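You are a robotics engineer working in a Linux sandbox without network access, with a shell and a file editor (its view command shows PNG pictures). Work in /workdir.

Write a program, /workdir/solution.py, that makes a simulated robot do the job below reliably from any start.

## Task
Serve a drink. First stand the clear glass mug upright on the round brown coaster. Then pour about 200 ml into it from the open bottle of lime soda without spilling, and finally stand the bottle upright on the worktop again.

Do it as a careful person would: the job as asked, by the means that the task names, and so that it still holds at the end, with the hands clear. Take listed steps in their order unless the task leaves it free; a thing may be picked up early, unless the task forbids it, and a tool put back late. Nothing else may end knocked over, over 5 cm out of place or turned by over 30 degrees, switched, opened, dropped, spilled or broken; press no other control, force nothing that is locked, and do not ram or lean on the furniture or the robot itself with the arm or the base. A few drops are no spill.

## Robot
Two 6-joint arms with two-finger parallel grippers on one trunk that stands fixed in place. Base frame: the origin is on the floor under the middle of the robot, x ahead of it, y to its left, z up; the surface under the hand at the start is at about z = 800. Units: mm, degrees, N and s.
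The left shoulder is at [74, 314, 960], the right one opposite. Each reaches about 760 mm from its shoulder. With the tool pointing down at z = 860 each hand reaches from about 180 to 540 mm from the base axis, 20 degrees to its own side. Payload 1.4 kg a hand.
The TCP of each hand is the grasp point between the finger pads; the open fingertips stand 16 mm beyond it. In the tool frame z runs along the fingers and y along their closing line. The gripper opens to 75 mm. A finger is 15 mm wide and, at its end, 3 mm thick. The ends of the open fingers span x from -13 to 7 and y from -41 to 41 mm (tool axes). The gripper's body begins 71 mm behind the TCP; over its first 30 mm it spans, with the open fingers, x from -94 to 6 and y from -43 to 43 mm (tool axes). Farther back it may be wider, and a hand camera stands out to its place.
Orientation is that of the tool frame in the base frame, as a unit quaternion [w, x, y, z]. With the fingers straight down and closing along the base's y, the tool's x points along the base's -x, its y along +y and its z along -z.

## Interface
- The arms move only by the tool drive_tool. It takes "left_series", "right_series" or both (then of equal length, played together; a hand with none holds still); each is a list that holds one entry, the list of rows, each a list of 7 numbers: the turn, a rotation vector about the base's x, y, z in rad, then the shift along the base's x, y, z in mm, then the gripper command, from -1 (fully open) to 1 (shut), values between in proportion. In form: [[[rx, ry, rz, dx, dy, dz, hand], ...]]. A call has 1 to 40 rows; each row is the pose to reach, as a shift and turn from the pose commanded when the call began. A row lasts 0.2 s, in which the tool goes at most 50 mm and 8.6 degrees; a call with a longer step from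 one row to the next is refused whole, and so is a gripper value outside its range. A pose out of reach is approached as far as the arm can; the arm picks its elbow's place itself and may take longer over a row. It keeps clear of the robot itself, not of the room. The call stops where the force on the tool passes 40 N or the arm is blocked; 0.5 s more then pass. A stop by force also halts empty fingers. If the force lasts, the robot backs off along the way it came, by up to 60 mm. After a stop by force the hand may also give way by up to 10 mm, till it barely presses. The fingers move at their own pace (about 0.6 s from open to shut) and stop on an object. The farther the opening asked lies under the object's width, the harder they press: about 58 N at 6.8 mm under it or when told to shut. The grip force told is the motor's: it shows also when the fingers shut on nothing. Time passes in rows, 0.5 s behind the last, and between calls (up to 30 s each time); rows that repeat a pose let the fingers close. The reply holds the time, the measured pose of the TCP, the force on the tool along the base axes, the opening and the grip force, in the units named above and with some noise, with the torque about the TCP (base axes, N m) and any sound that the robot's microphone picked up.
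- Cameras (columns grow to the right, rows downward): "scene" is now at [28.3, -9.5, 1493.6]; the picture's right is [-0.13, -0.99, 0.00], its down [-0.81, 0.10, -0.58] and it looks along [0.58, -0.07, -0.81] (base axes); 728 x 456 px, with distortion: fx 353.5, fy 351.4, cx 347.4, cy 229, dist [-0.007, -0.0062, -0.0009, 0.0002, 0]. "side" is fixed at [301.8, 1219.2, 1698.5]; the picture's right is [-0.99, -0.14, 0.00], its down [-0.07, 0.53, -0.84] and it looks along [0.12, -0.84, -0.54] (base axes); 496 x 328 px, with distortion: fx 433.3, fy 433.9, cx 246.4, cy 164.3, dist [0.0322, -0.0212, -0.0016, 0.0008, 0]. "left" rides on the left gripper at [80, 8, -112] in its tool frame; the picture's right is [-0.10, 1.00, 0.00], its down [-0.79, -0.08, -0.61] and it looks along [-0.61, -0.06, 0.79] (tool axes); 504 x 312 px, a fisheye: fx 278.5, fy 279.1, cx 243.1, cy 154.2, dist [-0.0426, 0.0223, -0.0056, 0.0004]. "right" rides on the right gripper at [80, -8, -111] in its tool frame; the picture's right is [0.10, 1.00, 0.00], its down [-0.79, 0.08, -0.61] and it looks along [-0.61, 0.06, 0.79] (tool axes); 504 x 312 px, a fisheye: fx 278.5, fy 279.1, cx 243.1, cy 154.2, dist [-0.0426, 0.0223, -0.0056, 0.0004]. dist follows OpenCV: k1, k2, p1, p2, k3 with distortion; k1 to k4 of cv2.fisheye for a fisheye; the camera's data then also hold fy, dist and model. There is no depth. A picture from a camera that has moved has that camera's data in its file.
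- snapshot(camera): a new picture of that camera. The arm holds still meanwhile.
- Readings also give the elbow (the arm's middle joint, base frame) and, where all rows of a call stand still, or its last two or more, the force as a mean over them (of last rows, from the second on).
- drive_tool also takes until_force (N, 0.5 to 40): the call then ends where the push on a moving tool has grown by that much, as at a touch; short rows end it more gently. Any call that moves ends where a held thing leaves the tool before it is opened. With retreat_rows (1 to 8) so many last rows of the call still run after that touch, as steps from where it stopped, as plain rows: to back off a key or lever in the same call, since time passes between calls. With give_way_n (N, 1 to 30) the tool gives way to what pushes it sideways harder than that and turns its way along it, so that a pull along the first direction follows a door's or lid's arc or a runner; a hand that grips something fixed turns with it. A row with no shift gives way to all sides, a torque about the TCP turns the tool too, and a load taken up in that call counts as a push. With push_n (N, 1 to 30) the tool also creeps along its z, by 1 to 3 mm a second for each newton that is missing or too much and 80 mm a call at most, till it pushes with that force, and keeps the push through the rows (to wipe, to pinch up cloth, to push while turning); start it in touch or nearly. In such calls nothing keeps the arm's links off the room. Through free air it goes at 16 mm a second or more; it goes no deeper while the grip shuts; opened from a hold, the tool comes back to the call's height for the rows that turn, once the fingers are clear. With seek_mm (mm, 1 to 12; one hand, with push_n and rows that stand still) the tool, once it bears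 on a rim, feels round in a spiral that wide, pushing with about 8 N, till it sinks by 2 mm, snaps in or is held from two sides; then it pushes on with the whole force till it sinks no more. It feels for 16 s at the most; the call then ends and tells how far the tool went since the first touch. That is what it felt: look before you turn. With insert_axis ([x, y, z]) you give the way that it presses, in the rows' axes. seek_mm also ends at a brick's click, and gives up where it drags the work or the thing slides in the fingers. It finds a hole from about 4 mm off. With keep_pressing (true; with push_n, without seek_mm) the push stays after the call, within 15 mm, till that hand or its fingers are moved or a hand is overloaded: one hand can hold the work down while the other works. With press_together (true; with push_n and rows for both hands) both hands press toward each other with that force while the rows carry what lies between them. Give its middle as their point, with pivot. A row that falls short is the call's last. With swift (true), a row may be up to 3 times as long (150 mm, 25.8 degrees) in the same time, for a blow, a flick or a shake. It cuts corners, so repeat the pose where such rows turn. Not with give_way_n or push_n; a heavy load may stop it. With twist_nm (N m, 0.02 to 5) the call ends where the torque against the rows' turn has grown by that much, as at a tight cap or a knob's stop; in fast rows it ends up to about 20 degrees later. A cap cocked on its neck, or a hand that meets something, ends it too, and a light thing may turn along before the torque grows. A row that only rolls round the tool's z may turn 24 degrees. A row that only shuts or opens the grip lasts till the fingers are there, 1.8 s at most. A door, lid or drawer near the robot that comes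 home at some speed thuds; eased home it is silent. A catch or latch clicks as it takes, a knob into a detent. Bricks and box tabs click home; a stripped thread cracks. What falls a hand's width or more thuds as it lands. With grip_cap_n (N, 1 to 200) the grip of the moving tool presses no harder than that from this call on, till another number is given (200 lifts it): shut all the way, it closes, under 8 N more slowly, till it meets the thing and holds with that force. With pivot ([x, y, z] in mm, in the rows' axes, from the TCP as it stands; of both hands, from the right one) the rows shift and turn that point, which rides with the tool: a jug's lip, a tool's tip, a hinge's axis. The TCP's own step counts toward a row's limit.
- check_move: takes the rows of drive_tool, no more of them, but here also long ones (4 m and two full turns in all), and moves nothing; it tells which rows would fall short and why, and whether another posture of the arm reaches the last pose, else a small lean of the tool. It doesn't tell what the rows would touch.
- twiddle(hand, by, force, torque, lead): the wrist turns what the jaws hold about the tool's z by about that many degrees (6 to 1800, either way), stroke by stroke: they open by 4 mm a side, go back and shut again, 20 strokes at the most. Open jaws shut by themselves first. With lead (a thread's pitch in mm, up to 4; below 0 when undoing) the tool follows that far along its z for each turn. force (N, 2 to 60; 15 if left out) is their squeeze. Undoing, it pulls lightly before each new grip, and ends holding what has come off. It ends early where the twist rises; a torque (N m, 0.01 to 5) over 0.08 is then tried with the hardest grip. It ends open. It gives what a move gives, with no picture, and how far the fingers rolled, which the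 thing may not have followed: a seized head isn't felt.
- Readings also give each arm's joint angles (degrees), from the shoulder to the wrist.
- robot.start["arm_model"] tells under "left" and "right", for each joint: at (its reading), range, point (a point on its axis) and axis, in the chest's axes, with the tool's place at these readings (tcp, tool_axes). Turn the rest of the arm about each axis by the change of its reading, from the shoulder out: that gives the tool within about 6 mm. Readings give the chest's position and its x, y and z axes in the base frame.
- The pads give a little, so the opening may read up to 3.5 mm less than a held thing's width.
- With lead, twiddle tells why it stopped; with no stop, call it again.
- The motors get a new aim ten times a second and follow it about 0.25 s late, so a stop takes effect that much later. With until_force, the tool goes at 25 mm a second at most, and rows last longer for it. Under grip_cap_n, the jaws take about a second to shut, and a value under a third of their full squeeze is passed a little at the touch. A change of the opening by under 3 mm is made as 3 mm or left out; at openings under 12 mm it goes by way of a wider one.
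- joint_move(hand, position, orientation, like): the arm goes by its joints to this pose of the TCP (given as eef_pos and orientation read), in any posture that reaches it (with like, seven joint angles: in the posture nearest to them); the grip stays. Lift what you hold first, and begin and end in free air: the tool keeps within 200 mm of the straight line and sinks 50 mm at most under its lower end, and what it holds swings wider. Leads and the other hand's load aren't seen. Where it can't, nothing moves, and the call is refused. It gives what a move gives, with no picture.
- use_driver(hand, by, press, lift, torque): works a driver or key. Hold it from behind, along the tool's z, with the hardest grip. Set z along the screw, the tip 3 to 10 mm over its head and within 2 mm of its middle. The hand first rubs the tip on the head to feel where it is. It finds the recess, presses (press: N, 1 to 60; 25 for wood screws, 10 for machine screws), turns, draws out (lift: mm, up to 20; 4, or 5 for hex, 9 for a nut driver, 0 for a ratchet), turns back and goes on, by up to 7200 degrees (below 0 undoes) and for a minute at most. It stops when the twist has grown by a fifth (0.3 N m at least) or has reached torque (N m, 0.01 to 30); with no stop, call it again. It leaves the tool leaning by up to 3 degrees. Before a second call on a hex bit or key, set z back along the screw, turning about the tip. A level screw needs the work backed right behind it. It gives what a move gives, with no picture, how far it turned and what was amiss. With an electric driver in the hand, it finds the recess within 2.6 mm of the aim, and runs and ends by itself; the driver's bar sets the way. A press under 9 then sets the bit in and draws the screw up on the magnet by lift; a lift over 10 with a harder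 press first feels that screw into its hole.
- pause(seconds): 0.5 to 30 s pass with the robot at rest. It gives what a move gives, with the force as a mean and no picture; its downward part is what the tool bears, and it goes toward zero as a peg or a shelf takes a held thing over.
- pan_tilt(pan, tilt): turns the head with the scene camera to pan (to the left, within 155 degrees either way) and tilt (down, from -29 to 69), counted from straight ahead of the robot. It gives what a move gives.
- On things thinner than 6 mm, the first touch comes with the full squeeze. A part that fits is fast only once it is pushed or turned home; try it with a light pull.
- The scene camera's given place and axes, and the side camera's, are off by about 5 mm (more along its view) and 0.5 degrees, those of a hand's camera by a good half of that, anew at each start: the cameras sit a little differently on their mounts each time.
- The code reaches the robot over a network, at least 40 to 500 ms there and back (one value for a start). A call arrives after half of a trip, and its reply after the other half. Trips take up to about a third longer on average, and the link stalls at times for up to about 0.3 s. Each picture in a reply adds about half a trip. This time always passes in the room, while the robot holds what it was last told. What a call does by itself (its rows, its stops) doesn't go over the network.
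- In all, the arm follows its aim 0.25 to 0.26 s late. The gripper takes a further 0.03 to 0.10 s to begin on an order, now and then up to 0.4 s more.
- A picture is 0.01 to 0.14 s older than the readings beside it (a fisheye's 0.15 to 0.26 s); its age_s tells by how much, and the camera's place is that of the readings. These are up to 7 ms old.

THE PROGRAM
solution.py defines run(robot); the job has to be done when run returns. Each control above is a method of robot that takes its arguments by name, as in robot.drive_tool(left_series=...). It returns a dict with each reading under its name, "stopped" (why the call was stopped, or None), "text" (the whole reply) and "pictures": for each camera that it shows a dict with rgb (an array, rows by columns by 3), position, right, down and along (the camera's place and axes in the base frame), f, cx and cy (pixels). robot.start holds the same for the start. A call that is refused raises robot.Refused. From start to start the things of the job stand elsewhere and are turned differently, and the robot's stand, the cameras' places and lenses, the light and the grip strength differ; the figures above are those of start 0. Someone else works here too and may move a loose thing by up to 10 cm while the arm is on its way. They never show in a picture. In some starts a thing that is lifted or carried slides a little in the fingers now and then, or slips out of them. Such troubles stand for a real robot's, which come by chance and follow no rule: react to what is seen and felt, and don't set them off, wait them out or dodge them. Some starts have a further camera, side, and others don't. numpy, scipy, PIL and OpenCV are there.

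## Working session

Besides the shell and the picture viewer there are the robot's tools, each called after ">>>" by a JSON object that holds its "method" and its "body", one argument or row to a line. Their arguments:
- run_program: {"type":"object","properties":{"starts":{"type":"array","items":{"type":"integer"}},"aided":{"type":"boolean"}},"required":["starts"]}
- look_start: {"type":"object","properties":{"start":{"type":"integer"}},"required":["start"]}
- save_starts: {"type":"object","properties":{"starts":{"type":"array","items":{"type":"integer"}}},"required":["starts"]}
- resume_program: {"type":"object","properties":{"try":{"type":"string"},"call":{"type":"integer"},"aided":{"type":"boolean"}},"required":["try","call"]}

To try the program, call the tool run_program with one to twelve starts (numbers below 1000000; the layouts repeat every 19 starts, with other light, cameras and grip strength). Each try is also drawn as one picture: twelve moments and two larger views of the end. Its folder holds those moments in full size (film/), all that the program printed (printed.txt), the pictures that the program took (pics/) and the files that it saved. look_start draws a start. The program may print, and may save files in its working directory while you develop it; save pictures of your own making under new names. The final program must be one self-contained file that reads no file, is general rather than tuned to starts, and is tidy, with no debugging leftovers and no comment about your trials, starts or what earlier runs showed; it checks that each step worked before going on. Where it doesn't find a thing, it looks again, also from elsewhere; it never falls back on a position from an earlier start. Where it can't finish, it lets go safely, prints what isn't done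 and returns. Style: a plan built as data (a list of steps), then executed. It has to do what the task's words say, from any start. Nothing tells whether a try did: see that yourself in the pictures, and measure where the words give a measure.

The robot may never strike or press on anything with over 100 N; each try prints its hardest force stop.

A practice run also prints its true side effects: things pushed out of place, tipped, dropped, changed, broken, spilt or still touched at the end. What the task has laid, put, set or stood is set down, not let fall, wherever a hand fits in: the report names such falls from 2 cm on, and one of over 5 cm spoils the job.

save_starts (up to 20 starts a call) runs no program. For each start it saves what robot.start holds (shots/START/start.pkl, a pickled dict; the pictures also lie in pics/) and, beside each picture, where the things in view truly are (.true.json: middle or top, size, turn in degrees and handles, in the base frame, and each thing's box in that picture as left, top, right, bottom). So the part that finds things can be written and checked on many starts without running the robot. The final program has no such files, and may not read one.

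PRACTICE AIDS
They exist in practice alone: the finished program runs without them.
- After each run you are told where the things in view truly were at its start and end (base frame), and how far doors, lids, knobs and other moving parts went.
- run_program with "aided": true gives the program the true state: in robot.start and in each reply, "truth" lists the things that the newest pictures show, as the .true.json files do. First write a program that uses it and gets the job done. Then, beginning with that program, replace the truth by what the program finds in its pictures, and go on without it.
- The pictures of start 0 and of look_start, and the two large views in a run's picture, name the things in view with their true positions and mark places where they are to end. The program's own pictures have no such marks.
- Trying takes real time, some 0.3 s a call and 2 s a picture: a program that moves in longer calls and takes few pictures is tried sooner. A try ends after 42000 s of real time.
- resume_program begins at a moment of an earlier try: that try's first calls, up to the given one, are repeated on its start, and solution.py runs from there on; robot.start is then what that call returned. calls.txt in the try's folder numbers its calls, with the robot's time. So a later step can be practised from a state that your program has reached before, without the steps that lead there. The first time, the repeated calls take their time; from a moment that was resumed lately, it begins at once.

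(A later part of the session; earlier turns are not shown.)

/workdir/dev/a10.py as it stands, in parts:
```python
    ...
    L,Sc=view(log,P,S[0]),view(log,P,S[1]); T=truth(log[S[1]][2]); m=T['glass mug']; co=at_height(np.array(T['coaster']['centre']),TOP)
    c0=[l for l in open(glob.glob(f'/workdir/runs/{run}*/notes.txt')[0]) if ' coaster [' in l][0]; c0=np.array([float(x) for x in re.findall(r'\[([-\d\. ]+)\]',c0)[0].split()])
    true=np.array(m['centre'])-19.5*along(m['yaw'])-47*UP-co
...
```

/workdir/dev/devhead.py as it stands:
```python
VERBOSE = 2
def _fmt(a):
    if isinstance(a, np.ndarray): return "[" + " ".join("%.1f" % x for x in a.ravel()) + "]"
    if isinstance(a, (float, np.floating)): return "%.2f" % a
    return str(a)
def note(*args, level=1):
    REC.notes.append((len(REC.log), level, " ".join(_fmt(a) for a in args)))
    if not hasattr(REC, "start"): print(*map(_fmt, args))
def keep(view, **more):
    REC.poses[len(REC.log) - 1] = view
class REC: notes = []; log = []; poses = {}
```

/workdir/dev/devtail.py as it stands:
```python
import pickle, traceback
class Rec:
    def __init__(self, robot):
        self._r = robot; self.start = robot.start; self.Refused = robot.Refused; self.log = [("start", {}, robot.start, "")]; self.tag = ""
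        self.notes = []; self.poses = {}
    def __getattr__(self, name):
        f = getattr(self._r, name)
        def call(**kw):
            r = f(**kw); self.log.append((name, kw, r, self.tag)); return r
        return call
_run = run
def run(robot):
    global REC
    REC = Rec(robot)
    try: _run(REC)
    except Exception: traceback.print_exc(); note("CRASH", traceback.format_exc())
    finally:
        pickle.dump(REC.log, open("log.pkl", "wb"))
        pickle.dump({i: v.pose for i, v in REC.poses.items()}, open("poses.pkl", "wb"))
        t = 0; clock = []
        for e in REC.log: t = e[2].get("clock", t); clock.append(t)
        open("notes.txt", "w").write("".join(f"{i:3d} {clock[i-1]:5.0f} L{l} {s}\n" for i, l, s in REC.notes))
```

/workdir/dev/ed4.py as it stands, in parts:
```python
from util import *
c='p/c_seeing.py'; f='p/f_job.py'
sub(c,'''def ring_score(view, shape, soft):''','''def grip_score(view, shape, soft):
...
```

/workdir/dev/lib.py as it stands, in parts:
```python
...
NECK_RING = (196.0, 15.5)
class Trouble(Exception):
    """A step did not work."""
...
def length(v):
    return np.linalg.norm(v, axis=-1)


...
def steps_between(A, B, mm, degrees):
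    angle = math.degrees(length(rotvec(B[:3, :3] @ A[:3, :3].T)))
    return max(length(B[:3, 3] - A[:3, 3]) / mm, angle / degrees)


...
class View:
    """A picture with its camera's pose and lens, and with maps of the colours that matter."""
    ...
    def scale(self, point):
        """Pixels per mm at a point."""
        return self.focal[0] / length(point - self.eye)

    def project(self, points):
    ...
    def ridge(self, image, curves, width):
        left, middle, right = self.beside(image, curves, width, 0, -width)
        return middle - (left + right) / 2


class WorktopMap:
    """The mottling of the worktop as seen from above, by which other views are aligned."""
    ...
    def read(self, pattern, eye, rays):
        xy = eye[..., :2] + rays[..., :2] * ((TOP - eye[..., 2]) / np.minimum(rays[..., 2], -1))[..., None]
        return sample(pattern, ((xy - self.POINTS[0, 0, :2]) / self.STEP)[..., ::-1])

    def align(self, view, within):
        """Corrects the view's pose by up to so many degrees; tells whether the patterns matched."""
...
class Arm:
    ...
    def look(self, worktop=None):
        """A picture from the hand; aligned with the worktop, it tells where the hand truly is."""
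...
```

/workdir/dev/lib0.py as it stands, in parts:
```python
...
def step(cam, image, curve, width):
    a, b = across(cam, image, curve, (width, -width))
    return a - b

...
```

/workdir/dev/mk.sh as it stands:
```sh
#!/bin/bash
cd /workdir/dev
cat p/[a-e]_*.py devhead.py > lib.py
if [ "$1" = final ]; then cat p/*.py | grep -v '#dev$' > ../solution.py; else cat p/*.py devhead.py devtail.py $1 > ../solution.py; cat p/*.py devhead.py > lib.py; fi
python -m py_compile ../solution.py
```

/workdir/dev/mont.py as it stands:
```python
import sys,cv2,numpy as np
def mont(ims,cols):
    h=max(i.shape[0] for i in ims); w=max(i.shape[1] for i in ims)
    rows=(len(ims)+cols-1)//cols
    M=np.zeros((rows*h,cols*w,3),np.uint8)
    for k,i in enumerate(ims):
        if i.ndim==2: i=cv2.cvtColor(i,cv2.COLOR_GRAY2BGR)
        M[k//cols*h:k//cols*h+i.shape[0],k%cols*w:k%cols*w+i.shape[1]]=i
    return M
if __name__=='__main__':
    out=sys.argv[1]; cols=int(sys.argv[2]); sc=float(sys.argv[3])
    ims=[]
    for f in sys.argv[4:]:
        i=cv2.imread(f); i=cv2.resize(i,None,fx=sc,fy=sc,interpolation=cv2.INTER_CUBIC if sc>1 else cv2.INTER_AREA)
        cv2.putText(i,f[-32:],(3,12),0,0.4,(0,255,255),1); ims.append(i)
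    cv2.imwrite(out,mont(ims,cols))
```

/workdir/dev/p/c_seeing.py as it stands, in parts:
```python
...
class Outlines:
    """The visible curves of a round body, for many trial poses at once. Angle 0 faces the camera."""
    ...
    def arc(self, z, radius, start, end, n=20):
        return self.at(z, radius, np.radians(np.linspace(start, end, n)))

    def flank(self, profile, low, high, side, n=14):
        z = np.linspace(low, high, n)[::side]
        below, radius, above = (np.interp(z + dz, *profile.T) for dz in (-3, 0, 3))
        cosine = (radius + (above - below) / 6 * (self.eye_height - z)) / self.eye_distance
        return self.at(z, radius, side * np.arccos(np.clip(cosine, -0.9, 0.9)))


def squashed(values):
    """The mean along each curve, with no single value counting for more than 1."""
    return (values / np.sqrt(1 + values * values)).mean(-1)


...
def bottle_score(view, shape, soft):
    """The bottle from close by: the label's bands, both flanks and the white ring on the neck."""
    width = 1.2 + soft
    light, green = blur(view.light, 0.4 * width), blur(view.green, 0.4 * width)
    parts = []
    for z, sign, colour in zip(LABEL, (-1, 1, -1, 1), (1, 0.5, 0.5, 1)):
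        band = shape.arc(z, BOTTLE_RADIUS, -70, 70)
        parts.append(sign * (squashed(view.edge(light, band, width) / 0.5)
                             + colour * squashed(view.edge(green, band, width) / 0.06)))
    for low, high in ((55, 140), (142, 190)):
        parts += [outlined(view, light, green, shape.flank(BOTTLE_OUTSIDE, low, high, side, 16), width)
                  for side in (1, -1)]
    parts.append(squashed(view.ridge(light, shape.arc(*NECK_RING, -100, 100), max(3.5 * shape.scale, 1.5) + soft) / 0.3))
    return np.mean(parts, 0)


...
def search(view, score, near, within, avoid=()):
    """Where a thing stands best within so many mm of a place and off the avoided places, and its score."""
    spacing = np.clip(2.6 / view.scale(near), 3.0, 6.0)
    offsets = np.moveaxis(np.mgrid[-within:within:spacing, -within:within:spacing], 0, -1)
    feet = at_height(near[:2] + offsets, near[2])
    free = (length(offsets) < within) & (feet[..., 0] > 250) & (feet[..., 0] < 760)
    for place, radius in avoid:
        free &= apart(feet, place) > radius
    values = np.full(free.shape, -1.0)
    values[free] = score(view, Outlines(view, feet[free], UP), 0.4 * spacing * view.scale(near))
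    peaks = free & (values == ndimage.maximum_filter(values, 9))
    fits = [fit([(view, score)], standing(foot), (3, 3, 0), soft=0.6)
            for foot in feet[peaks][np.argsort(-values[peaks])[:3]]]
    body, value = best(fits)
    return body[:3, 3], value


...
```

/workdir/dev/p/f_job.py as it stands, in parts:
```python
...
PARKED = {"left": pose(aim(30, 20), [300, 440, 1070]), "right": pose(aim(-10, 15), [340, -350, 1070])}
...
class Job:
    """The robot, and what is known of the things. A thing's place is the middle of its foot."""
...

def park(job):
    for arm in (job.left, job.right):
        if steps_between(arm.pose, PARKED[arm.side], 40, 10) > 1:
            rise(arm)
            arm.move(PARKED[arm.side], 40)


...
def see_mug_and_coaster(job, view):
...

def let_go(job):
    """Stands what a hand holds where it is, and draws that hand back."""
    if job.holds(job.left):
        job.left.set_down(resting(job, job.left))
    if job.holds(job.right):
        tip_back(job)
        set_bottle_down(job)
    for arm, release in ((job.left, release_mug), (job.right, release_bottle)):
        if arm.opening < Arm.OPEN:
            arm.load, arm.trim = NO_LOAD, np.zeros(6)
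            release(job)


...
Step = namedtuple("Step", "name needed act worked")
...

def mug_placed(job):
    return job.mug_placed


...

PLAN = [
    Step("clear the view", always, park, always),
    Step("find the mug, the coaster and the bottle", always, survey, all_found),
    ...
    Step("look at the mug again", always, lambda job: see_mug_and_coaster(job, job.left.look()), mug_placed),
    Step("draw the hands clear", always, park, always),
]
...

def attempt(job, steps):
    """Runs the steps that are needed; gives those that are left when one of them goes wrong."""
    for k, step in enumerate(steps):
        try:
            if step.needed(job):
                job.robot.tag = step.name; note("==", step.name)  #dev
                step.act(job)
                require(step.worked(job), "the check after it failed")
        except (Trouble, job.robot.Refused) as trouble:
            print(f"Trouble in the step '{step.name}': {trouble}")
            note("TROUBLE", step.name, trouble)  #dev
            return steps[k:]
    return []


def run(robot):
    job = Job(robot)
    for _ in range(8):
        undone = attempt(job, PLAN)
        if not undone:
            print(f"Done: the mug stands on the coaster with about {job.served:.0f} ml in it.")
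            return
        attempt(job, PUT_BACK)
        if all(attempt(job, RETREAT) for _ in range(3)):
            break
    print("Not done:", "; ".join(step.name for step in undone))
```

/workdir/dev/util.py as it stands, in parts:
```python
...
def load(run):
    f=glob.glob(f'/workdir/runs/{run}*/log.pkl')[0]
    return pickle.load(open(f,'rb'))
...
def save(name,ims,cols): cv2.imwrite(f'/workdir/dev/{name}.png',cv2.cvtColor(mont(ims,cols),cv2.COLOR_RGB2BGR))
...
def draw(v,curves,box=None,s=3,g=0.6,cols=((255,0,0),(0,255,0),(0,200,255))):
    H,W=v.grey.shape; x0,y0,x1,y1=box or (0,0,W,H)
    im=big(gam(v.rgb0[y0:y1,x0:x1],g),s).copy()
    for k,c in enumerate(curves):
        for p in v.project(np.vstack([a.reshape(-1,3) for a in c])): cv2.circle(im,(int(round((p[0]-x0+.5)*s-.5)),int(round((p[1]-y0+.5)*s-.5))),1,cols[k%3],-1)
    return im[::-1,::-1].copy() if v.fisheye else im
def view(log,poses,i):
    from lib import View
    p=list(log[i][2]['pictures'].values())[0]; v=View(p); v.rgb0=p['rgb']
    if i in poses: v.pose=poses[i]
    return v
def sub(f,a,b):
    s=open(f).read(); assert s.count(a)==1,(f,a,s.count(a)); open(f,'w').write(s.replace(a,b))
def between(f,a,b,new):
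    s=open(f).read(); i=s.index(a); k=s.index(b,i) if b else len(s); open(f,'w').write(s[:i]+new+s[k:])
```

```bash
cd /workdir/dev; cat > ed5.py <<'E'
from util import *
c='p/c_seeing.py'; f='p/f_job.py'
sub(c,'''    values = np.full(free.shape, -1.0)
''','''    if not free.any():
        return near, 0.0
    values = np.full(free.shape, -np.inf)
''')
sub(f,'''def park(job):
    for arm in (job.left, job.right):
        if steps_between(arm.pose, PARKED[arm.side], 40, 10) > 1:
''','''def is_parked(arm):
    return steps_between(arm.pose, PARKED[arm.side], 40, 10) < 1


def park(job):
    for arm in (job.left, job.right):
        if not is_parked(arm):
''')
sub(f,'''def mug_placed(job):''','''def hands_clear(job):
    return is_parked(job.left) and is_parked(job.right)


def hands_open(job):
    return min(job.left.gap, job.right.gap) > 40


def mug_placed(job):''')
between(f,'PLAN = [','def attempt(','''# Each step also checks itself as it goes, and raises Trouble.
PLAN = [
    Step("clear the view", always, park, hands_clear),
    Step("find the mug, the coaster and the bottle", always, survey, all_found),
    Step("reach for the mug", mug_misplaced, reach_for_mug, hands_open),
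    Step("pick up the mug", mug_misplaced, pick_up_mug, holds_mug),
    Step("stand the mug on the coaster", holds_mug, place_mug, hands_open),
    Step("look at the mug on the coaster", always, watch_mug, mug_placed),
    Step("reach for the bottle", mug_unfilled, reach_for_bottle, hands_open),
    Step("pick up the bottle", mug_unfilled, pick_up_bottle, holds_bottle),
    Step("bring the bottle to the mug", mug_unfilled, bring_bottle, holds_bottle),
    Step("aim the bottle", mug_unfilled, aim_bottle, holds_bottle),
    Step("pour", mug_unfilled, pour, mug_filled),
    Step("stand the bottle on the worktop", holds_bottle, stand_bottle, bottle_stands),
    Step("look at the mug again", always, see_mug_again, mug_placed),
    Step("draw the hands clear", always, park, hands_clear),
]
PUT_BACK = [
    Step("put the bottle back", holds_bottle, stand_bottle, bottle_stands),
]
RETREAT = [
    Step("let go", always, let_go, hands_open),
    Step("draw the hands clear", always, park, hands_clear),
]


''')
sub(f,'''def let_go(job):''','''def see_mug_again(job):
    see_mug_and_coaster(job, job.left.look())


def let_go(job):''')
between(f,'def run(robot):',None,'''def recover(job):
    """Puts down what is held and draws the hands back; tells whether that worked."""
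    attempt(job, PUT_BACK)
    return any(not attempt(job, RETREAT) for _ in range(3))


def run(robot):
    job = Job(robot)
    for _ in range(12):
        undone = attempt(job, PLAN)
        if not undone:
            print(f"Done: the mug stands on the coaster with about {job.served:.0f} ml in it.")
            return
        if not recover(job):
            break
    print("Not done:", "; ".join(step.name for step in undone))
''')
E
python ed5.py; ./mk.sh x0.py; python - <<'E'
from util import *; from lib import *
import os
# how near the parked pose do the arms come to rest, by their readings?
for d in sorted(glob.glob('/workdir/runs/01[123]*')):
    log=pickle.load(open(d+'/log.pkl','rb')); out=[]
    N=open(d+'/notes.txt').read().splitlines(); tag=''
    last={}
    for l in N:
        if '== ' in l:
            if tag in('clear the view','draw the hands clear') and last: out.append(last)
            tag=l.split('== ')[1]; last={}
        elif ' err [' in l:
            s=l.split()[3]; v=np.array(l.split(' err [')[1].split(' trim')[0].replace('] [',' ').strip(']').split(),float); last[s]=(length(v[:3]),length(v[3:]))
    if last: out.append(last)
    A=np.array([v for o in out for v in o.values()]); print(os.path.basename(d),A.max(0).round(1),end=' | ')
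E
```

```text
011_start11 [2.2 0.7] | 011_start12 [1.9 0.5] | 011_start13 [2.3 0.5] | 011_start18 [1.5 0.7] | 011_start5 [2.6 0.6] | 011_start9 [3.  0.3] | 012_start19 [2.7 0.5] | 012_start21 [2.1 0.5] | 012_start22 [1.7 0.4] | 012_start23 [2.2 0.4] | 012_start25 [2.8 0.4] | 012_start26 [3.6 0.6] | 013_start10 [1.9 0.5] | 013_start14 [1.6 0.5] | 013_start19 [2.4 0.3] | 013_start25 [2.4 0.6] | 013_start26 [2.2 0.5] | 013_start8 [2.2 0.5] | 
```

View /workdir/runs/013_start10/film.png

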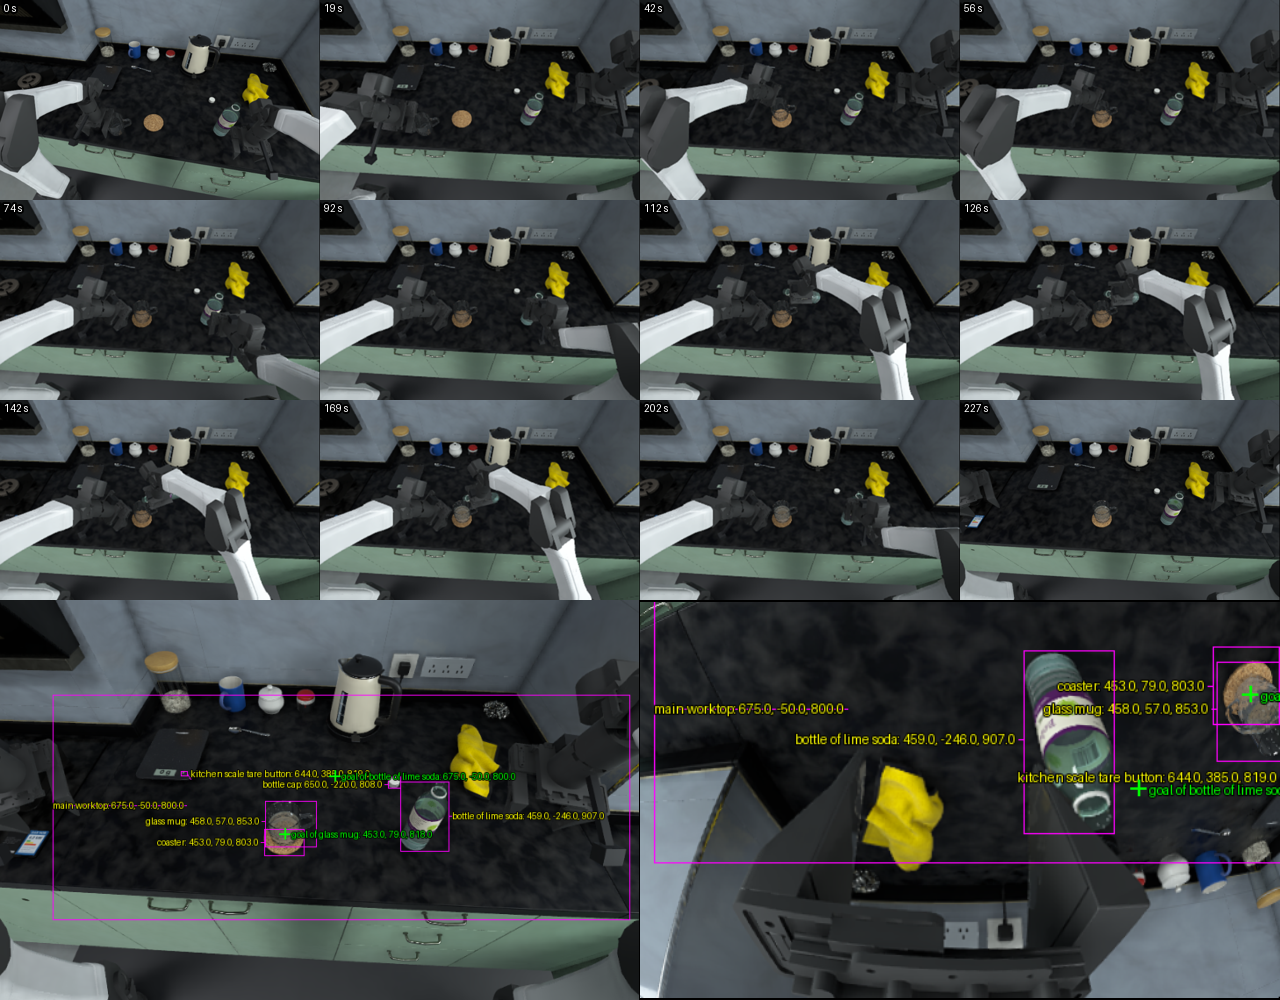

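```bash
cd /workdir/dev; ./mk.sh final; cd ..; wc solution.py; grep -nE "note\(|keep\(|REC|truth|pickle|open\(|#dev|\.tag" solution.py; awk 'length>120{print FILENAME": "FNR": "length}' solution.py; python -m pyflakes solution.py 2>&1 | head; python - <<'E'
import re,ast
s=open('/workdir/solution.py').read(); t=ast.parse(s)
names=[n.name for n in ast.walk(t) if isinstance(n,(ast.FunctionDef,ast.ClassDef))]+[x.id for n in t.body if isinstance(n,ast.Assign) for g in n.targets for x in ast.walk(g) if isinstance(x,ast.Name)]
print('used once:',[n for n in names if len(re.findall(r'\b'+n+r'\b',s))<2])
E
grep -n "#" solution.py | cut -c1-140
```

```text
 1350  7110 57870 solution.py
1268:def hands_open(job):
solution.py: 343: 121
python3.13: No module named pyflakes
used once: []
15:SERVING = 200.0  # ml
16:TOP = 800.0  # height of the worktop
19:# The things, as rows of (height, radius).
27:LABEL = (80.0, 94.0, 136.5, 141.0)  # edges of its two purple bands
40:# ---------------------------------------------------------------- geometry
110:# ---------------------------------------------------------------- cameras
251:# ---------------------------------------------------------------- finding things
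464:# ---------------------------------------------------------------- arms
510:Load = namedtuple("Load", "weight centre")  # N, and the centre of mass in the tool's frame
516:    STIFFNESS = np.array([80, 80, 80, 10, 10, 10]) * 1000.0  # N mm / rad
527:        self.twist, self.shift = np.eye(3), np.zeros(3)  # from the reading to the true pose
635:# ---------------------------------------------------------------- clearance
637:# Obstacles as stacks of cylinders (bottom, top, radius); the mug's handle may point anywhere.
705:# ---------------------------------------------------------------- the job
707:MUG_WEIGHT, BOTTLE_WEIGHT, SODA_WEIGHT = 2.6, 4.7, 0.01  # N, and N a ml
708:PINCH_HEIGHT, PINCH_RADIUS = 83.0, 36.0  # on the mug's wall
709:CLASP_HEIGHT, CLASP_PITCH, CLASP_FORCE = 85.0, 66.0, 22.0  # on the thin plastic bottle
711:MUG_OVERSHOOT = 5.0  # the hand swings outward by this much as the mug's weight leaves it
712:MOST_SLIDE = 15.0  # of the bottle in the fingers
713:HEAD = (3.0, 52.0)  # pan and tilt
716:SHOVE = 130.0  # how far round its last place a thing is looked for
718:# For each tilt of the bottle: how far its lip is short of the mug's middle, and the room kept from the mug.
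723:SURE_TILT = 90.0  # by which soda has to show in the mug
724:FULL_BOTTLE_GIVES = ([0, 85, 200], [FIRST_TILT, 76, 82])  # at the most so many ml by these tilts
725:ML_A_DEGREE = 24.0  # while the soda runs
726:AFTERFLOW = 0.3  # what still runs after a picture, as a share of what ran since the one before
738:        self.pinch = None  # the left hand's pose for taking the mug
739:        self.heading = self.correction = None  # of the right hand as it takes the bottle
740:        self.clasp = self.grip_bias = None  # how it sat in that hand then, and the camera's error in seeing that
741:        self.held = self.held_gap = None  # the pose of the thing in a hand, in the tool's frame, and its width
742:        self.direction = self.spin = self.lip_heights = None  # how the bottle is to be tipped
1255:# ---------------------------------------------------------------- the plan
1296:# Each step also checks itself as it goes, and raises Trouble.
```

```bash
cd /workdir/dev; python - <<'E'
from util import *
sub('p/c_seeing.py','''    parts.append(squashed(view.ridge(light, shape.arc(*NECK_RING, -100, 100), max(3.5 * shape.scale, 1.5) + soft) / 0.3))
''','''    ring = shape.arc(*NECK_RING, -100, 100)
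    parts.append(squashed(view.ridge(light, ring, max(3.5 * shape.scale, 1.5) + soft) / 0.3))
''')
sub('p/f_job.py','''        self.heading = self.correction = None  # of the right hand as it takes the bottle
        self.clasp = self.grip_bias = None  # how it sat in that hand then, and the camera's error in seeing that
''','''        self.heading = self.correction = None  # of the right hand as it takes the bottle
        self.clasp = self.grip_bias = None  # the bottle's pose in that hand then, and the camera's error in seeing it
''')
E
./mk.sh final; awk 'length>120' ../solution.py; md5sum ../solution.py; cp ../solution.py final_a.py
```

```text
1878a79876d476b712e0da1f394d202b  ../solution.py
```

>>> {"method": "run_program", "body": {
  "starts": [34,35,36,49,50,57]
}}

```text
start 34: the program ran to its end; ended at 401 s after 257 calls; force stops 0; side effects: none; picture: runs/015_start34/film.png
truly, at the start (base frame, mm): glass mug middle [623.0, 220.0, 847.0], turned -142.0 degrees; coaster middle [588.0, 53.0, 803.0], turned -31.0 degrees; bottle of lime soda middle [572.0, -101.0, 907.0], turned 105.0 degrees; main worktop top [725.0, -50.0, 800.0], turned 0.0 degrees; top drawer middle [545.0, -330.0, 636.0], slid to 0.0 (shut 0.0, open 360.0); kitchen scale tare button middle [694.0, 385.0, 819.0], slid to -0.0 (shut 0.0, open 2.0); bottle cap middle [700.0, -220.0, 808.0], turned 0.0 degrees; kitchen scale middle [780.0, 440.0, 809.0], turned -90.0 degrees; grey and yellow cloth middle [807.0, -467.0, 825.0], its own corners [[796.0, -516.0, 804.0], [922.0, -457.0, 805.0], [877.0, -579.0, 805.0], [644.0, -474.0, 806.0]], 34% lying open
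truly, at the end (base frame, mm): glass mug middle [588.0, 30.0, 853.0], turned -78.0 degrees; coaster middle [589.0, 53.0, 803.0], turned -31.0 degrees; bottle of lime soda middle [575.0, -102.0, 907.0], turned 96.0 degrees; main worktop top [725.0, -50.0, 800.0], turned 0.0 degrees
truly, parts that move: top drawer slides from 0 (shut) to 360 (open) mm: 0 at the start, 0 to 0 on the way, 0 at the end; kitchen scale tare button slides from 0 (shut) to 2 (open) mm: -0 at the start, -0 to -0 on the way, -0 at the end; kettle switch turns from 0 (shut) to 14 (open) degrees: 0 at the start, 0 to 0 on the way, 0 at the end; electric kettle lid turns from 0 (shut) to 82 (open) degrees: -0 at the start, -0 to -0 on the way, -0 at the end; dial turns from 0 (shut) to 355 (open) degrees: 0 at the start, 0 to 0 on the way, 0 at the end
Trouble in the step 'look at the mug on the coaster': the check after it failed
Trouble in the step 'reach for the mug': the mug cannot be reached
Trouble in the step 'reach for the mug': the mug cannot be reached
Trouble in the step 'look at the mug on the coaster': the check after it failed
Trouble in the step 'reach for the mug': the mug does not stay in its place
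Trouble in the step 'pick up the bottle': the bottle slid down in the fingers
Done: the mug stands on the coaster with about 189 ml in it.

start 35: the program ran to its end; ended at 239 s after 121 calls; force stops 0; side effects: none; picture: runs/015_start35/film.png
truly, at the start (base frame, mm): glass mug middle [566.0, 150.0, 847.0], turned 71.0 degrees; coaster middle [479.0, -8.0, 803.0], turned -108.0 degrees; bottle of lime soda middle [445.0, -215.0, 907.0], turned 108.0 degrees; main worktop top [675.0, -50.0, 800.0], turned 0.0 degrees; kitchen scale tare button middle [644.0, 385.0, 819.0], slid to -0.0 (shut 0.0, open 2.0); top drawer middle [495.0, -330.0, 636.0], slid to 0.0 (shut 0.0, open 360.0); bottle cap middle [650.0, -220.0, 808.0], turned 0.0 degrees; kitchen scale middle [730.0, 440.0, 809.0], turned -90.0 degrees
truly, at the end (base frame, mm): glass mug middle [486.0, 16.0, 853.0], turned 48.0 degrees; coaster middle [479.0, -8.0, 803.0], turned -108.0 degrees; bottle of lime soda middle [449.0, -217.0, 907.0], turned 109.0 degrees; main worktop top [675.0, -50.0, 800.0], turned 0.0 degrees; bottle cap middle [650.0, -220.0, 808.0], turned 0.0 degrees; kitchen scale tare button middle [644.0, 385.0, 819.0], slid to -0.0 (shut 0.0, open 2.0)
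truly, parts that move: kitchen scale tare button slides from 0 (shut) to 2 (open) mm: -0 at the start, -0 to -0 on the way, -0 at the end; top drawer slides from 0 (shut) to 360 (open) mm: 0 at the start, 0 to 0 on the way, 0 at the end; kettle switch turns from 0 (shut) to 14 (open) degrees: 0 at the start, 0 to 0 on the way, 0 at the end; dial turns from 0 (shut) to 355 (open) degrees: 0 at the start, 0 to 0 on the way, 0 at the end; electric kettle lid turns from 0 (shut) to 82 (open) degrees: -0 at the start, -0 to -0 on the way, -0 at the end
Done: the mug stands on the coaster with about 208 ml in it.

start 36: the program ran to its end; ended at 158 s after 108 calls; force stops 0; side effects: none; picture: runs/015_start36/film.png
truly, at the start (base frame, mm): glass mug middle [486.0, 200.0, 847.0], turned -128.0 degrees; coaster middle [503.0, -18.0, 803.0], turned -133.0 degrees; bottle of lime soda middle [523.0, -173.0, 907.0], turned -24.0 degrees; main worktop top [625.0, 0.0, 800.0], turned 0.0 degrees; bottle cap middle [600.0, -170.0, 808.0], turned 0.0 degrees; top drawer middle [445.0, -280.0, 636.0], slid to 0.0 (shut 0.0, open 360.0); grey and yellow cloth middle [707.0, -417.0, 825.0], its own corners [[696.0, -466.0, 804.0], [822.0, -407.0, 805.0], [777.0, -529.0, 805.0], [544.0, -424.0, 806.0]], 34% lying open; kitchen scale middle [680.0, 490.0, 809.0], turned -90.0 degrees; teaspoon middle [800.0, 280.0, 807.0], turned 84.0 degrees; kettle switch middle [748.0, -64.0, 838.0], turned to 0.0 degrees (shut 0.0, open 14.0)
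truly, at the end (base frame, mm): glass mug middle [482.0, -29.0, 853.0], turned -144.0 degrees; coaster middle [503.0, -18.0, 803.0], turned -133.0 degrees; bottle of lime soda middle [522.0, -171.0, 907.0], turned -21.0 degrees; main worktop top [625.0, 0.0, 800.0], turned 0.0 degrees; kitchen scale tare button middle [594.0, 435.0, 819.0], slid to -0.0 (shut 0.0, open 2.0); bottle cap middle [600.0, -170.0, 808.0], turned 0.0 degrees
truly, parts that move: top drawer slides from 0 (shut) to 360 (open) mm: 0 at the start, 0 to 0 on the way, 0 at the end; kettle switch turns from 0 (shut) to 14 (open) degrees: 0 at the start, 0 to 0 on the way, 0 at the end; kitchen scale tare button slides from 0 (shut) to 2 (open) mm: -0 at the start, -0 to -0 on the way, -0 at the end; electric kettle lid turns from 0 (shut) to 82 (open) degrees: -0 at the start, -0 to -0 on the way, -0 at the end; dial turns from 0 (shut) to 355 (open) degrees: 0 at the start, 0 to 0 on the way, 0 at the end
Done: the mug stands on the coaster with about 198 ml in it.

start 49: the program ran to its end; ended at 207 s after 107 calls; force stops 0; side effects: none; picture: runs/015_start49/film.png
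truly, at the start (base frame, mm): glass mug middle [429.0, 281.0, 847.0], turned 103.0 degrees; coaster middle [619.0, 92.0, 803.0], turned -176.0 degrees; bottle of lime soda middle [429.0, -162.0, 907.0], turned 44.0 degrees; main worktop top [675.0, -50.0, 800.0], turned 0.0 degrees; top drawer middle [495.0, -330.0, 636.0], slid to 0.0 (shut 0.0, open 360.0); bottle cap middle [650.0, -220.0, 808.0], turned 0.0 degrees; grey and yellow cloth middle [757.0, -467.0, 825.0], its own corners [[746.0, -516.0, 804.0], [872.0, -457.0, 805.0], [827.0, -579.0, 805.0], [594.0, -474.0, 806.0]], 34% lying open; kitchen scale tare button middle [644.0, 385.0, 819.0], slid to -0.0 (shut 0.0, open 2.0); right burner cap middle [595.0, 855.0, 841.0], turned 0.0 degrees; right pan support middle [595.0, 855.0, 835.0], turned 0.0 degrees; kettle switch middle [798.0, -114.0, 838.0], turned to 0.0 degrees (shut 0.0, open 14.0)
truly, at the end (base frame, mm): glass mug middle [605.0, 109.0, 853.0], turned 118.0 degrees; coaster middle [619.0, 92.0, 803.0], turned -176.0 degrees; bottle of lime soda middle [430.0, -163.0, 907.0], turned 42.0 degrees; main worktop top [675.0, -50.0, 800.0], turned 0.0 degrees; kitchen scale tare button middle [644.0, 385.0, 819.0], slid to -0.0 (shut 0.0, open 2.0); bottle cap middle [650.0, -220.0, 808.0], turned 0.0 degrees
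truly, parts that move: top drawer slides from 0 (shut) to 360 (open) mm: 0 at the start, 0 to 0 on the way, 0 at the end; kitchen scale tare button slides from 0 (shut) to 2 (open) mm: -0 at the start, -0 to -0 on the way, -0 at the end; kettle switch turns from 0 (shut) to 14 (open) degrees: 0 at the start, 0 to 0 on the way, 0 at the end; electric kettle lid turns from 0 (shut) to 82 (open) degrees: -0 at the start, -0 to -0 on the way, -0 at the end; dial turns from 0 (shut) to 355 (open) degrees: 0 at the start, 0 to 0 on the way, 0 at the end
Done: the mug stands on the coaster with about 200 ml in it.

start 50: the program ran to its end; ended at 180 s after 111 calls; force stops 0; side effects: none; picture: runs/015_start50/film.png
truly, at the start (base frame, mm): glass mug middle [587.0, 87.0, 847.0], turned -42.0 degrees; coaster middle [357.0, -25.0, 803.0], turned 10.0 degrees; bottle of lime soda middle [494.0, -68.0, 907.0], turned -14.0 degrees; main worktop top [625.0, -50.0, 800.0], turned 0.0 degrees; kitchen scale tare button middle [594.0, 385.0, 819.0], slid to -0.0 (shut 0.0, open 2.0); bottle cap middle [600.0, -220.0, 808.0], turned 0.0 degrees; top drawer middle [445.0, -330.0, 636.0], slid to 0.0 (shut 0.0, open 360.0); kitchen scale middle [680.0, 440.0, 809.0], turned -90.0 degrees; grey and yellow cloth middle [707.0, -467.0, 825.0], its own corners [[696.0, -516.0, 804.0], [822.0, -457.0, 805.0], [777.0, -579.0, 805.0], [544.0, -474.0, 806.0]], 34% lying open; kettle switch middle [748.0, -114.0, 838.0], turned to 0.0 degrees (shut 0.0, open 14.0); teaspoon middle [800.0, 230.0, 807.0], turned 84.0 degrees
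truly, at the end (base frame, mm): glass mug middle [353.0, -42.0, 853.0], turned -76.0 degrees; coaster middle [357.0, -25.0, 803.0], turned 10.0 degrees; bottle of lime soda middle [498.0, -71.0, 907.0], turned -15.0 degrees; main worktop top [625.0, -50.0, 800.0], turned 0.0 degrees; bottle cap middle [600.0, -220.0, 808.0], turned 0.0 degrees; kitchen scale tare button middle [594.0, 385.0, 819.0], slid to -0.0 (shut 0.0, open 2.0); top drawer middle [445.0, -330.0, 636.0], slid to 0.0 (shut 0.0, open 360.0); grey and yellow cloth middle [707.0, -467.0, 825.0], its own corners [[696.0, -516.0, 804.0], [822.0, -457.0, 805.0], [777.0, -579.0, 805.0], [544.0, -474.0, 806.0]], 34% lying open
truly, parts that move: kitchen scale tare button slides from 0 (shut) to 2 (open) mm: -0 at the start, -0 to -0 on the way, -0 at the end; top drawer slides from 0 (shut) to 360 (open) mm: 0 at the start, 0 to 0 on the way, 0 at the end; kettle switch turns from 0 (shut) to 14 (open) degrees: 0 at the start, 0 to 0 on the way, 0 at the end; electric kettle lid turns from 0 (shut) to 82 (open) degrees: -0 at the start, -0 to -0 on the way, -0 at the end; dial turns from 0 (shut) to 355 (open) degrees: 0 at the start, 0 to 0 on the way, 0 at the end
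Done: the mug stands on the coaster with about 198 ml in it.

start 57: the program ran to its end; ended at 175 s after 118 calls; force stops 0; side effects: none; picture: runs/015_start57/film.png
truly, at the start (base frame, mm): glass mug middle [596.0, 353.0, 847.0], turned 87.0 degrees; coaster middle [460.0, 65.0, 803.0], turned -48.0 degrees; bottle of lime soda middle [453.0, -174.0, 907.0], turned -36.0 degrees; main worktop top [725.0, 0.0, 800.0], turned 0.0 degrees; top drawer middle [545.0, -280.0, 636.0], slid to 0.0 (shut 0.0, open 360.0); bottle cap middle [700.0, -170.0, 808.0], turned 0.0 degrees; grey and yellow cloth middle [807.0, -417.0, 825.0], its own corners [[796.0, -466.0, 804.0], [922.0, -407.0, 805.0], [877.0, -529.0, 805.0], [644.0, -424.0, 806.0]], 34% lying open; kitchen scale tare button middle [694.0, 435.0, 819.0], slid to -0.0 (shut 0.0, open 2.0)
truly, at the end (base frame, mm): glass mug middle [468.0, 84.0, 853.0], turned 51.0 degrees; coaster middle [460.0, 65.0, 803.0], turned -48.0 degrees; bottle of lime soda middle [451.0, -172.0, 907.0], turned -34.0 degrees; main worktop top [725.0, 0.0, 800.0], turned 0.0 degrees
truly, parts that move: top drawer slides from 0 (shut) to 360 (open) mm: 0 at the start, 0 to 0 on the way, 0 at the end; kitchen scale tare button slides from 0 (shut) to 2 (open) mm: -0 at the start, -0 to -0 on the way, -0 at the end; kettle switch turns from 0 (shut) to 14 (open) degrees: 0 at the start, 0 to 0 on the way, 0 at the end; electric kettle lid turns from 0 (shut) to 82 (open) degrees: -0 at the start, -0 to -0 on the way, -0 at the end
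Done: the mug stands on the coaster with about 212 ml in it.
```

View /workdir/runs/015_start34/film.png

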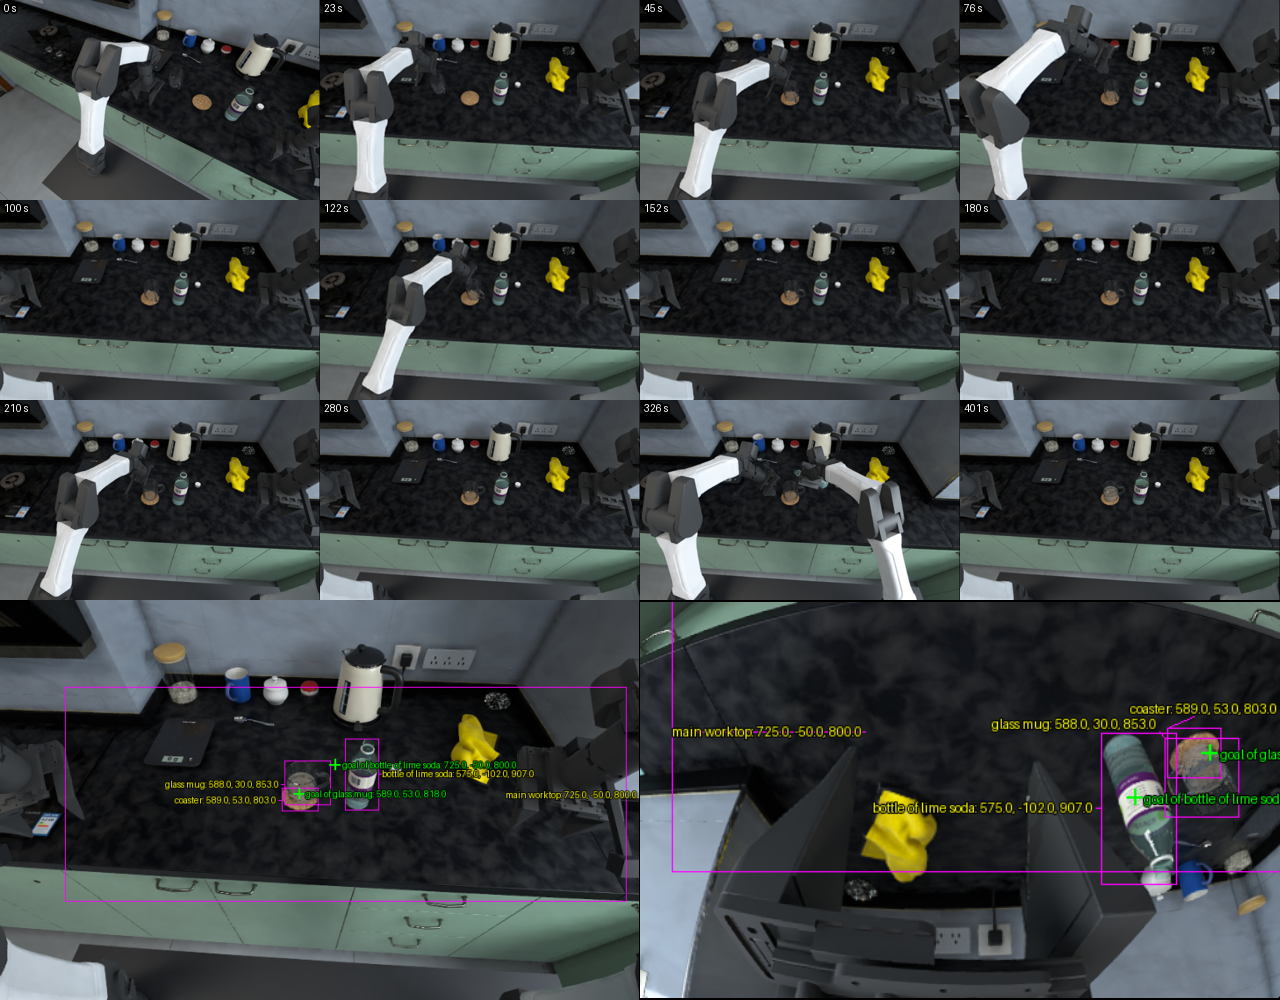

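```bash
cd /workdir/runs/015_start34; ls pics | grep png | tr '\n' ' '; cat pics/$(ls pics | grep json | sed -n 6p) | head -c 900
```

```text
000_left.png 000_right.png 000_scene.png 000_side.png 007_scene.png 012_left.png 014_left.png 017_left.png 027_left.png 028_scene.png 041_left.png 047_scene.png 052_left.png 054_left.png 059_scene.png 064_left.png 066_left.png 072_scene.png 077_left.png 079_left.png 083_left.png 092_left.png 093_scene.png 105_left.png 110_scene.png 115_left.png 117_left.png 119_left.png 121_left.png 124_left.png 126_left.png 131_scene.png 135_left.png 138_left.png 141_left.png 151_left.png 152_scene.png 163_left.png 166_right.png 169_right.png 171_right.png 174_right.png 181_right.png 187_right.png 188_right.png 189_right.png 192_right.png 197_right.png 204_scene.png 207_left.png 210_right.png 213_right.png 215_right.png 217_right.png 223_right.png 225_right.png 228_right.png 231_right.png 233_left.png 234_scene.png 236_left.png 237_scene.png 239_left.png 241_left.png 243_left.png 245_left.png 247_left.png 249_left.png 251_left.png 253_left.png 256_left.png 258_left.png 260_left.png 262_left.png 265_left.png 267_left.png 270_left.png 271_right.png 274_right.png 279_right.png 283_right.png 287_right.png 288_left.png {"position": [440.9, 261.6, 1045.6], "right": [0.2035, 0.9781, 0.0423], "down": [0.4439, -0.1308, 0.8864], "along": [0.8726, -0.1616, -0.461], "f": 278.5, "cx": 243.1, "cy": 154.2, "fy": 279.1, "dist": [-0.0426, 0.0223, -0.0056, 0.0004], "model": "fisheye", "age_s": 0.204}
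```

```bash
cd /workdir/dev; cat > w20.py <<'E'
from util import *; from lib import *
from PIL import Image
def pic(run,name):
    d=glob.glob(f'/workdir/runs/{run}*')[0]+'/pics/'+name
    p=json.load(open(d+'.json')); p['rgb']=np.array(Image.open(d+'.png').convert('RGB')); v=View(p); v.rgb0=p['rgb']; return v
def mugcurves(v,foot):
    s=Outlines(v,foot[None],UP); return [s.arc(92.5,38.5,0,360,40),s.flank(MUG_OUTSIDE,8,88,1),s.flank(MUG_OUTSIDE,8,88,-1),s.arc(2,32.2,-75,75,14)]
def coastercurves(v,foot):
    return [Outlines(v,foot[None],UP).arc(3,50,0,360,40)]
E
cat > w21.py <<'E'
from w20 import *
run='015_start34'; s=pic(run,'007_scene'); W=WorktopMap(s)
co,_=search(s,coaster_score,*WORK_AREA); bo,_=search(s,label_score,*WORK_AREA); print(co,bo)
ims=[]
for n in '041_left 047_scene 052_left 054_left 059_scene 064_left 066_left 072_scene 077_left 079_left 105_left 110_scene 115_left 117_left 119_left 121_left 124_left 126_left 163_left 207_left'.split():
    v=pic(run,n)
    if 'left' in n: W.align(v,9)
    c,cs=search(v,coaster_score,co,130); a,sa=search(v,clear_mug_score,co,130,[(bo,68),(co,45)]); b,sb=search(v,mug_score,co+6*UP,45)
    print(n,'coaster',c[:2]-co[:2],'%.2f'%cs,'| worktop',a[:2]-co[:2],'%.2f'%sa,'| on',b[:2]-co[:2],'%.2f'%sb)
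    u=v.project(co+45*UP); r=int(95*v.scale(co)); H,Wd=v.grey.shape
    im=draw(v,[mugcurves(v,b),mugcurves(v,a),coastercurves(v,c)],(max(0,int(u[0])-r),max(0,int(u[1])-r),min(Wd,int(u[0])+r),min(H,int(u[1])+r)),s=150/r if False else 3)
    im=cv2.resize(im,(290,290),interpolation=cv2.INTER_AREA); cv2.putText(im,n,(3,14),0,0.5,(255,255,0)); ims.append(im)
save('m1',ims,5)
E
python w21.py | grep -v '^align.*True'
```

```text
Traceback (most recent call last):
  File "/workdir/dev/w21.py", line 3, in <module>
    co,_=search(s,coaster_score,*WORK_AREA); bo,_=search(s,label_score,*WORK_AREA); print(co,bo)
                                 ^^^^^^^^^
NameError: name 'WORK_AREA' is not defined
```

View /workdir/dev/m1.png

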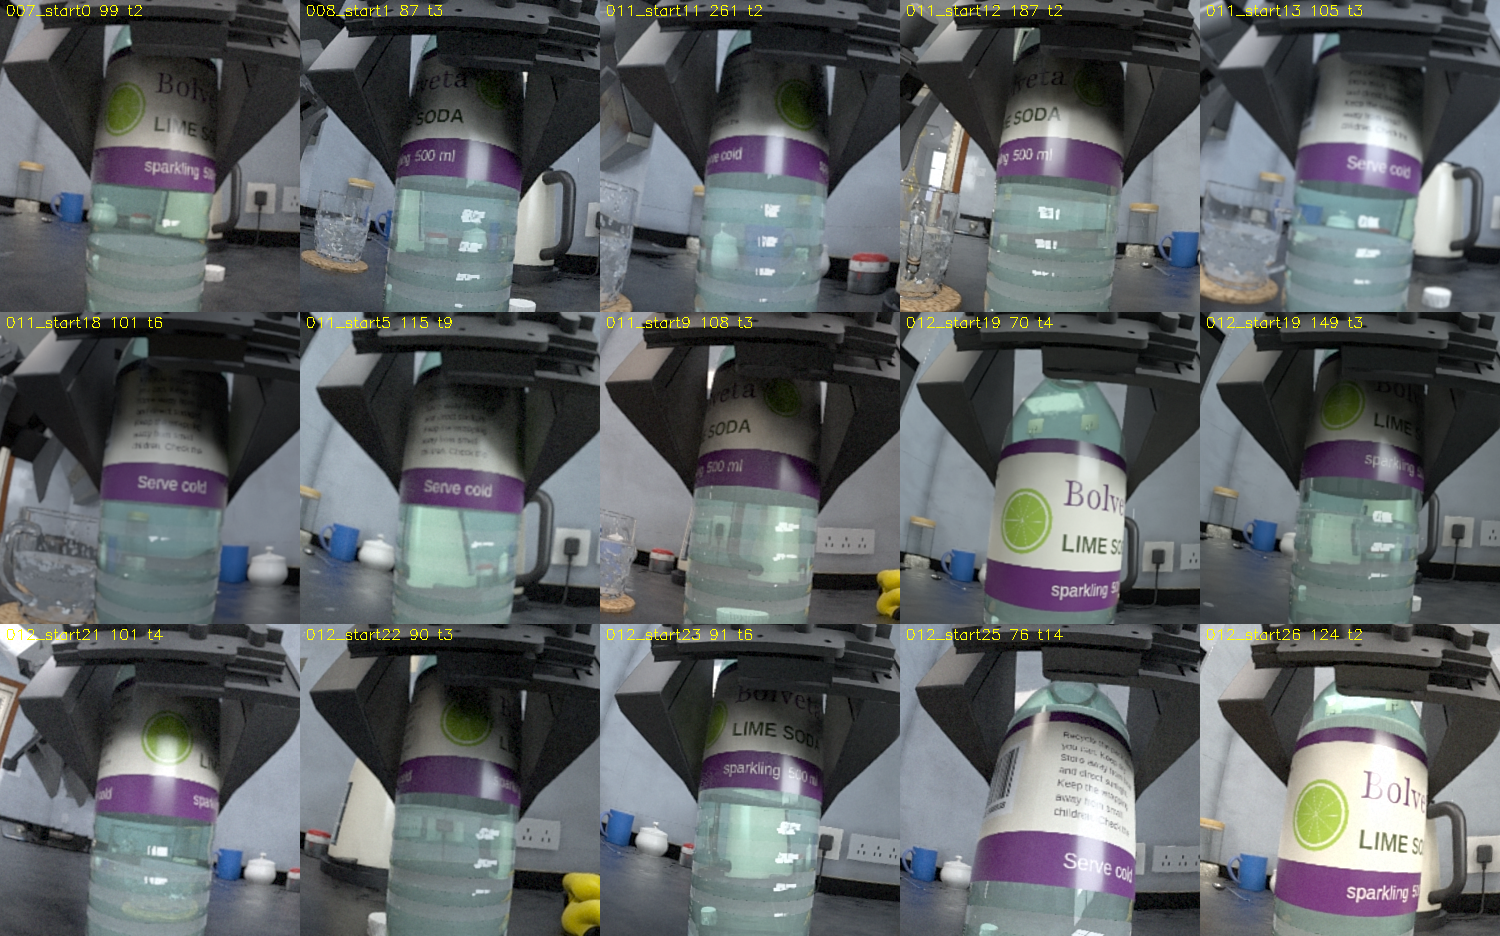

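```bash
cd /workdir/dev; cat p/*.py devhead.py > lib.py; sed -i 's/^cat p\/\[a-e\]_\*.py devhead.py > lib.py/cat p\/*.py devhead.py > lib.py/' mk.sh; python w21.py | grep -v '^align.*True'
```

```text
[593.56  48.87 800.  ] [ 580.88 -109.53  800.  ]
041_left coaster [ 1.58 -2.51] 0.47 | worktop [ 39.83 -43.94] 0.51 | on [ 10.97 -17.24] 0.62
047_scene coaster [-0.99 -0.39] 0.67 | worktop [ 52.88 -58.12] 0.43 | on [ 8.37 -5.89] 0.75
052_left coaster [0.17 0.01] 0.58 | worktop [-39.19 -71.33] 0.39 | on [  8.31 -15.14] 0.47
054_left coaster [-1.18  1.76] 0.26 | worktop [ 37.46 -53.69] 0.50 | on [ 10.51 -12.32] 0.45
059_scene coaster [-0.97 -0.37] 0.67 | worktop [ 57.97 -55.93] 0.41 | on [ 8.38 -5.56] 0.74
064_left coaster [1.26 0.01] 0.58 | worktop [-49.7  -77.19] 0.48 | on [  9.54 -12.35] 0.70
066_left coaster [-0.48 -0.1 ] 0.42 | worktop [ 68.14 -60.89] 0.48 | on [ 26.66 -27.85] 0.39
072_scene coaster [-1.05 -0.3 ] 0.67 | worktop [ 58.24 -56.31] 0.44 | on [12.64 -9.24] 0.75
077_left coaster [ 1.08 -0.76] 0.40 | worktop [-38.94 -71.46] 0.37 | on [ 3.88 -9.93] 0.54
079_left coaster [0.17 0.06] 0.50 | worktop [-40.73 -70.69] 0.41 | on [  6.86 -12.53] 0.47
105_left coaster [ 2.03 -0.45] 0.48 | worktop [ 82.74 -11.76] 0.41 | on [  8.29 -17.46] 0.57
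110_scene coaster [-1.01  0.02] 0.69 | worktop [-92.79  73.8 ] 0.41 | on [ 4.62 -8.66] 0.65
115_left coaster [0.25 0.08] 0.61 | worktop [-49.67 -77.72] 0.43 | on [  4.91 -12.78] 0.58
117_left coaster [ 1.54 -0.91] 0.50 | worktop [ 74.96 -26.53] 0.45 | on [ 41.07 -16.64] 0.45
119_left coaster [1.53 0.22] 0.45 | worktop [ 97.42 -33.92] 0.36 | on [  6.75 -12.95] 0.61
121_left coaster [0.39 0.24] 0.61 | worktop [-50.58 -76.72] 0.43 | on [  5.74 -12.99] 0.62
124_left coaster [ 2.06 -1.27] 0.48 | worktop [ 78.18 -28.55] 0.45 | on [ 42.25 -17.2 ] 0.46
126_left coaster [ 1.4 -0.6] 0.51 | worktop [-39.02 -67.27] 0.37 | on [  6.55 -11.89] 0.55
163_left coaster [ 2.44 -3.84] 0.46 | worktop [ 50.93 -65.59] 0.46 | on [  2.3  -14.15] 0.62
207_left coaster [ 2.17 -3.48] 0.47 | worktop [ 52.71 -70.64] 0.39 | on [  0.76 -13.14] 0.59
```

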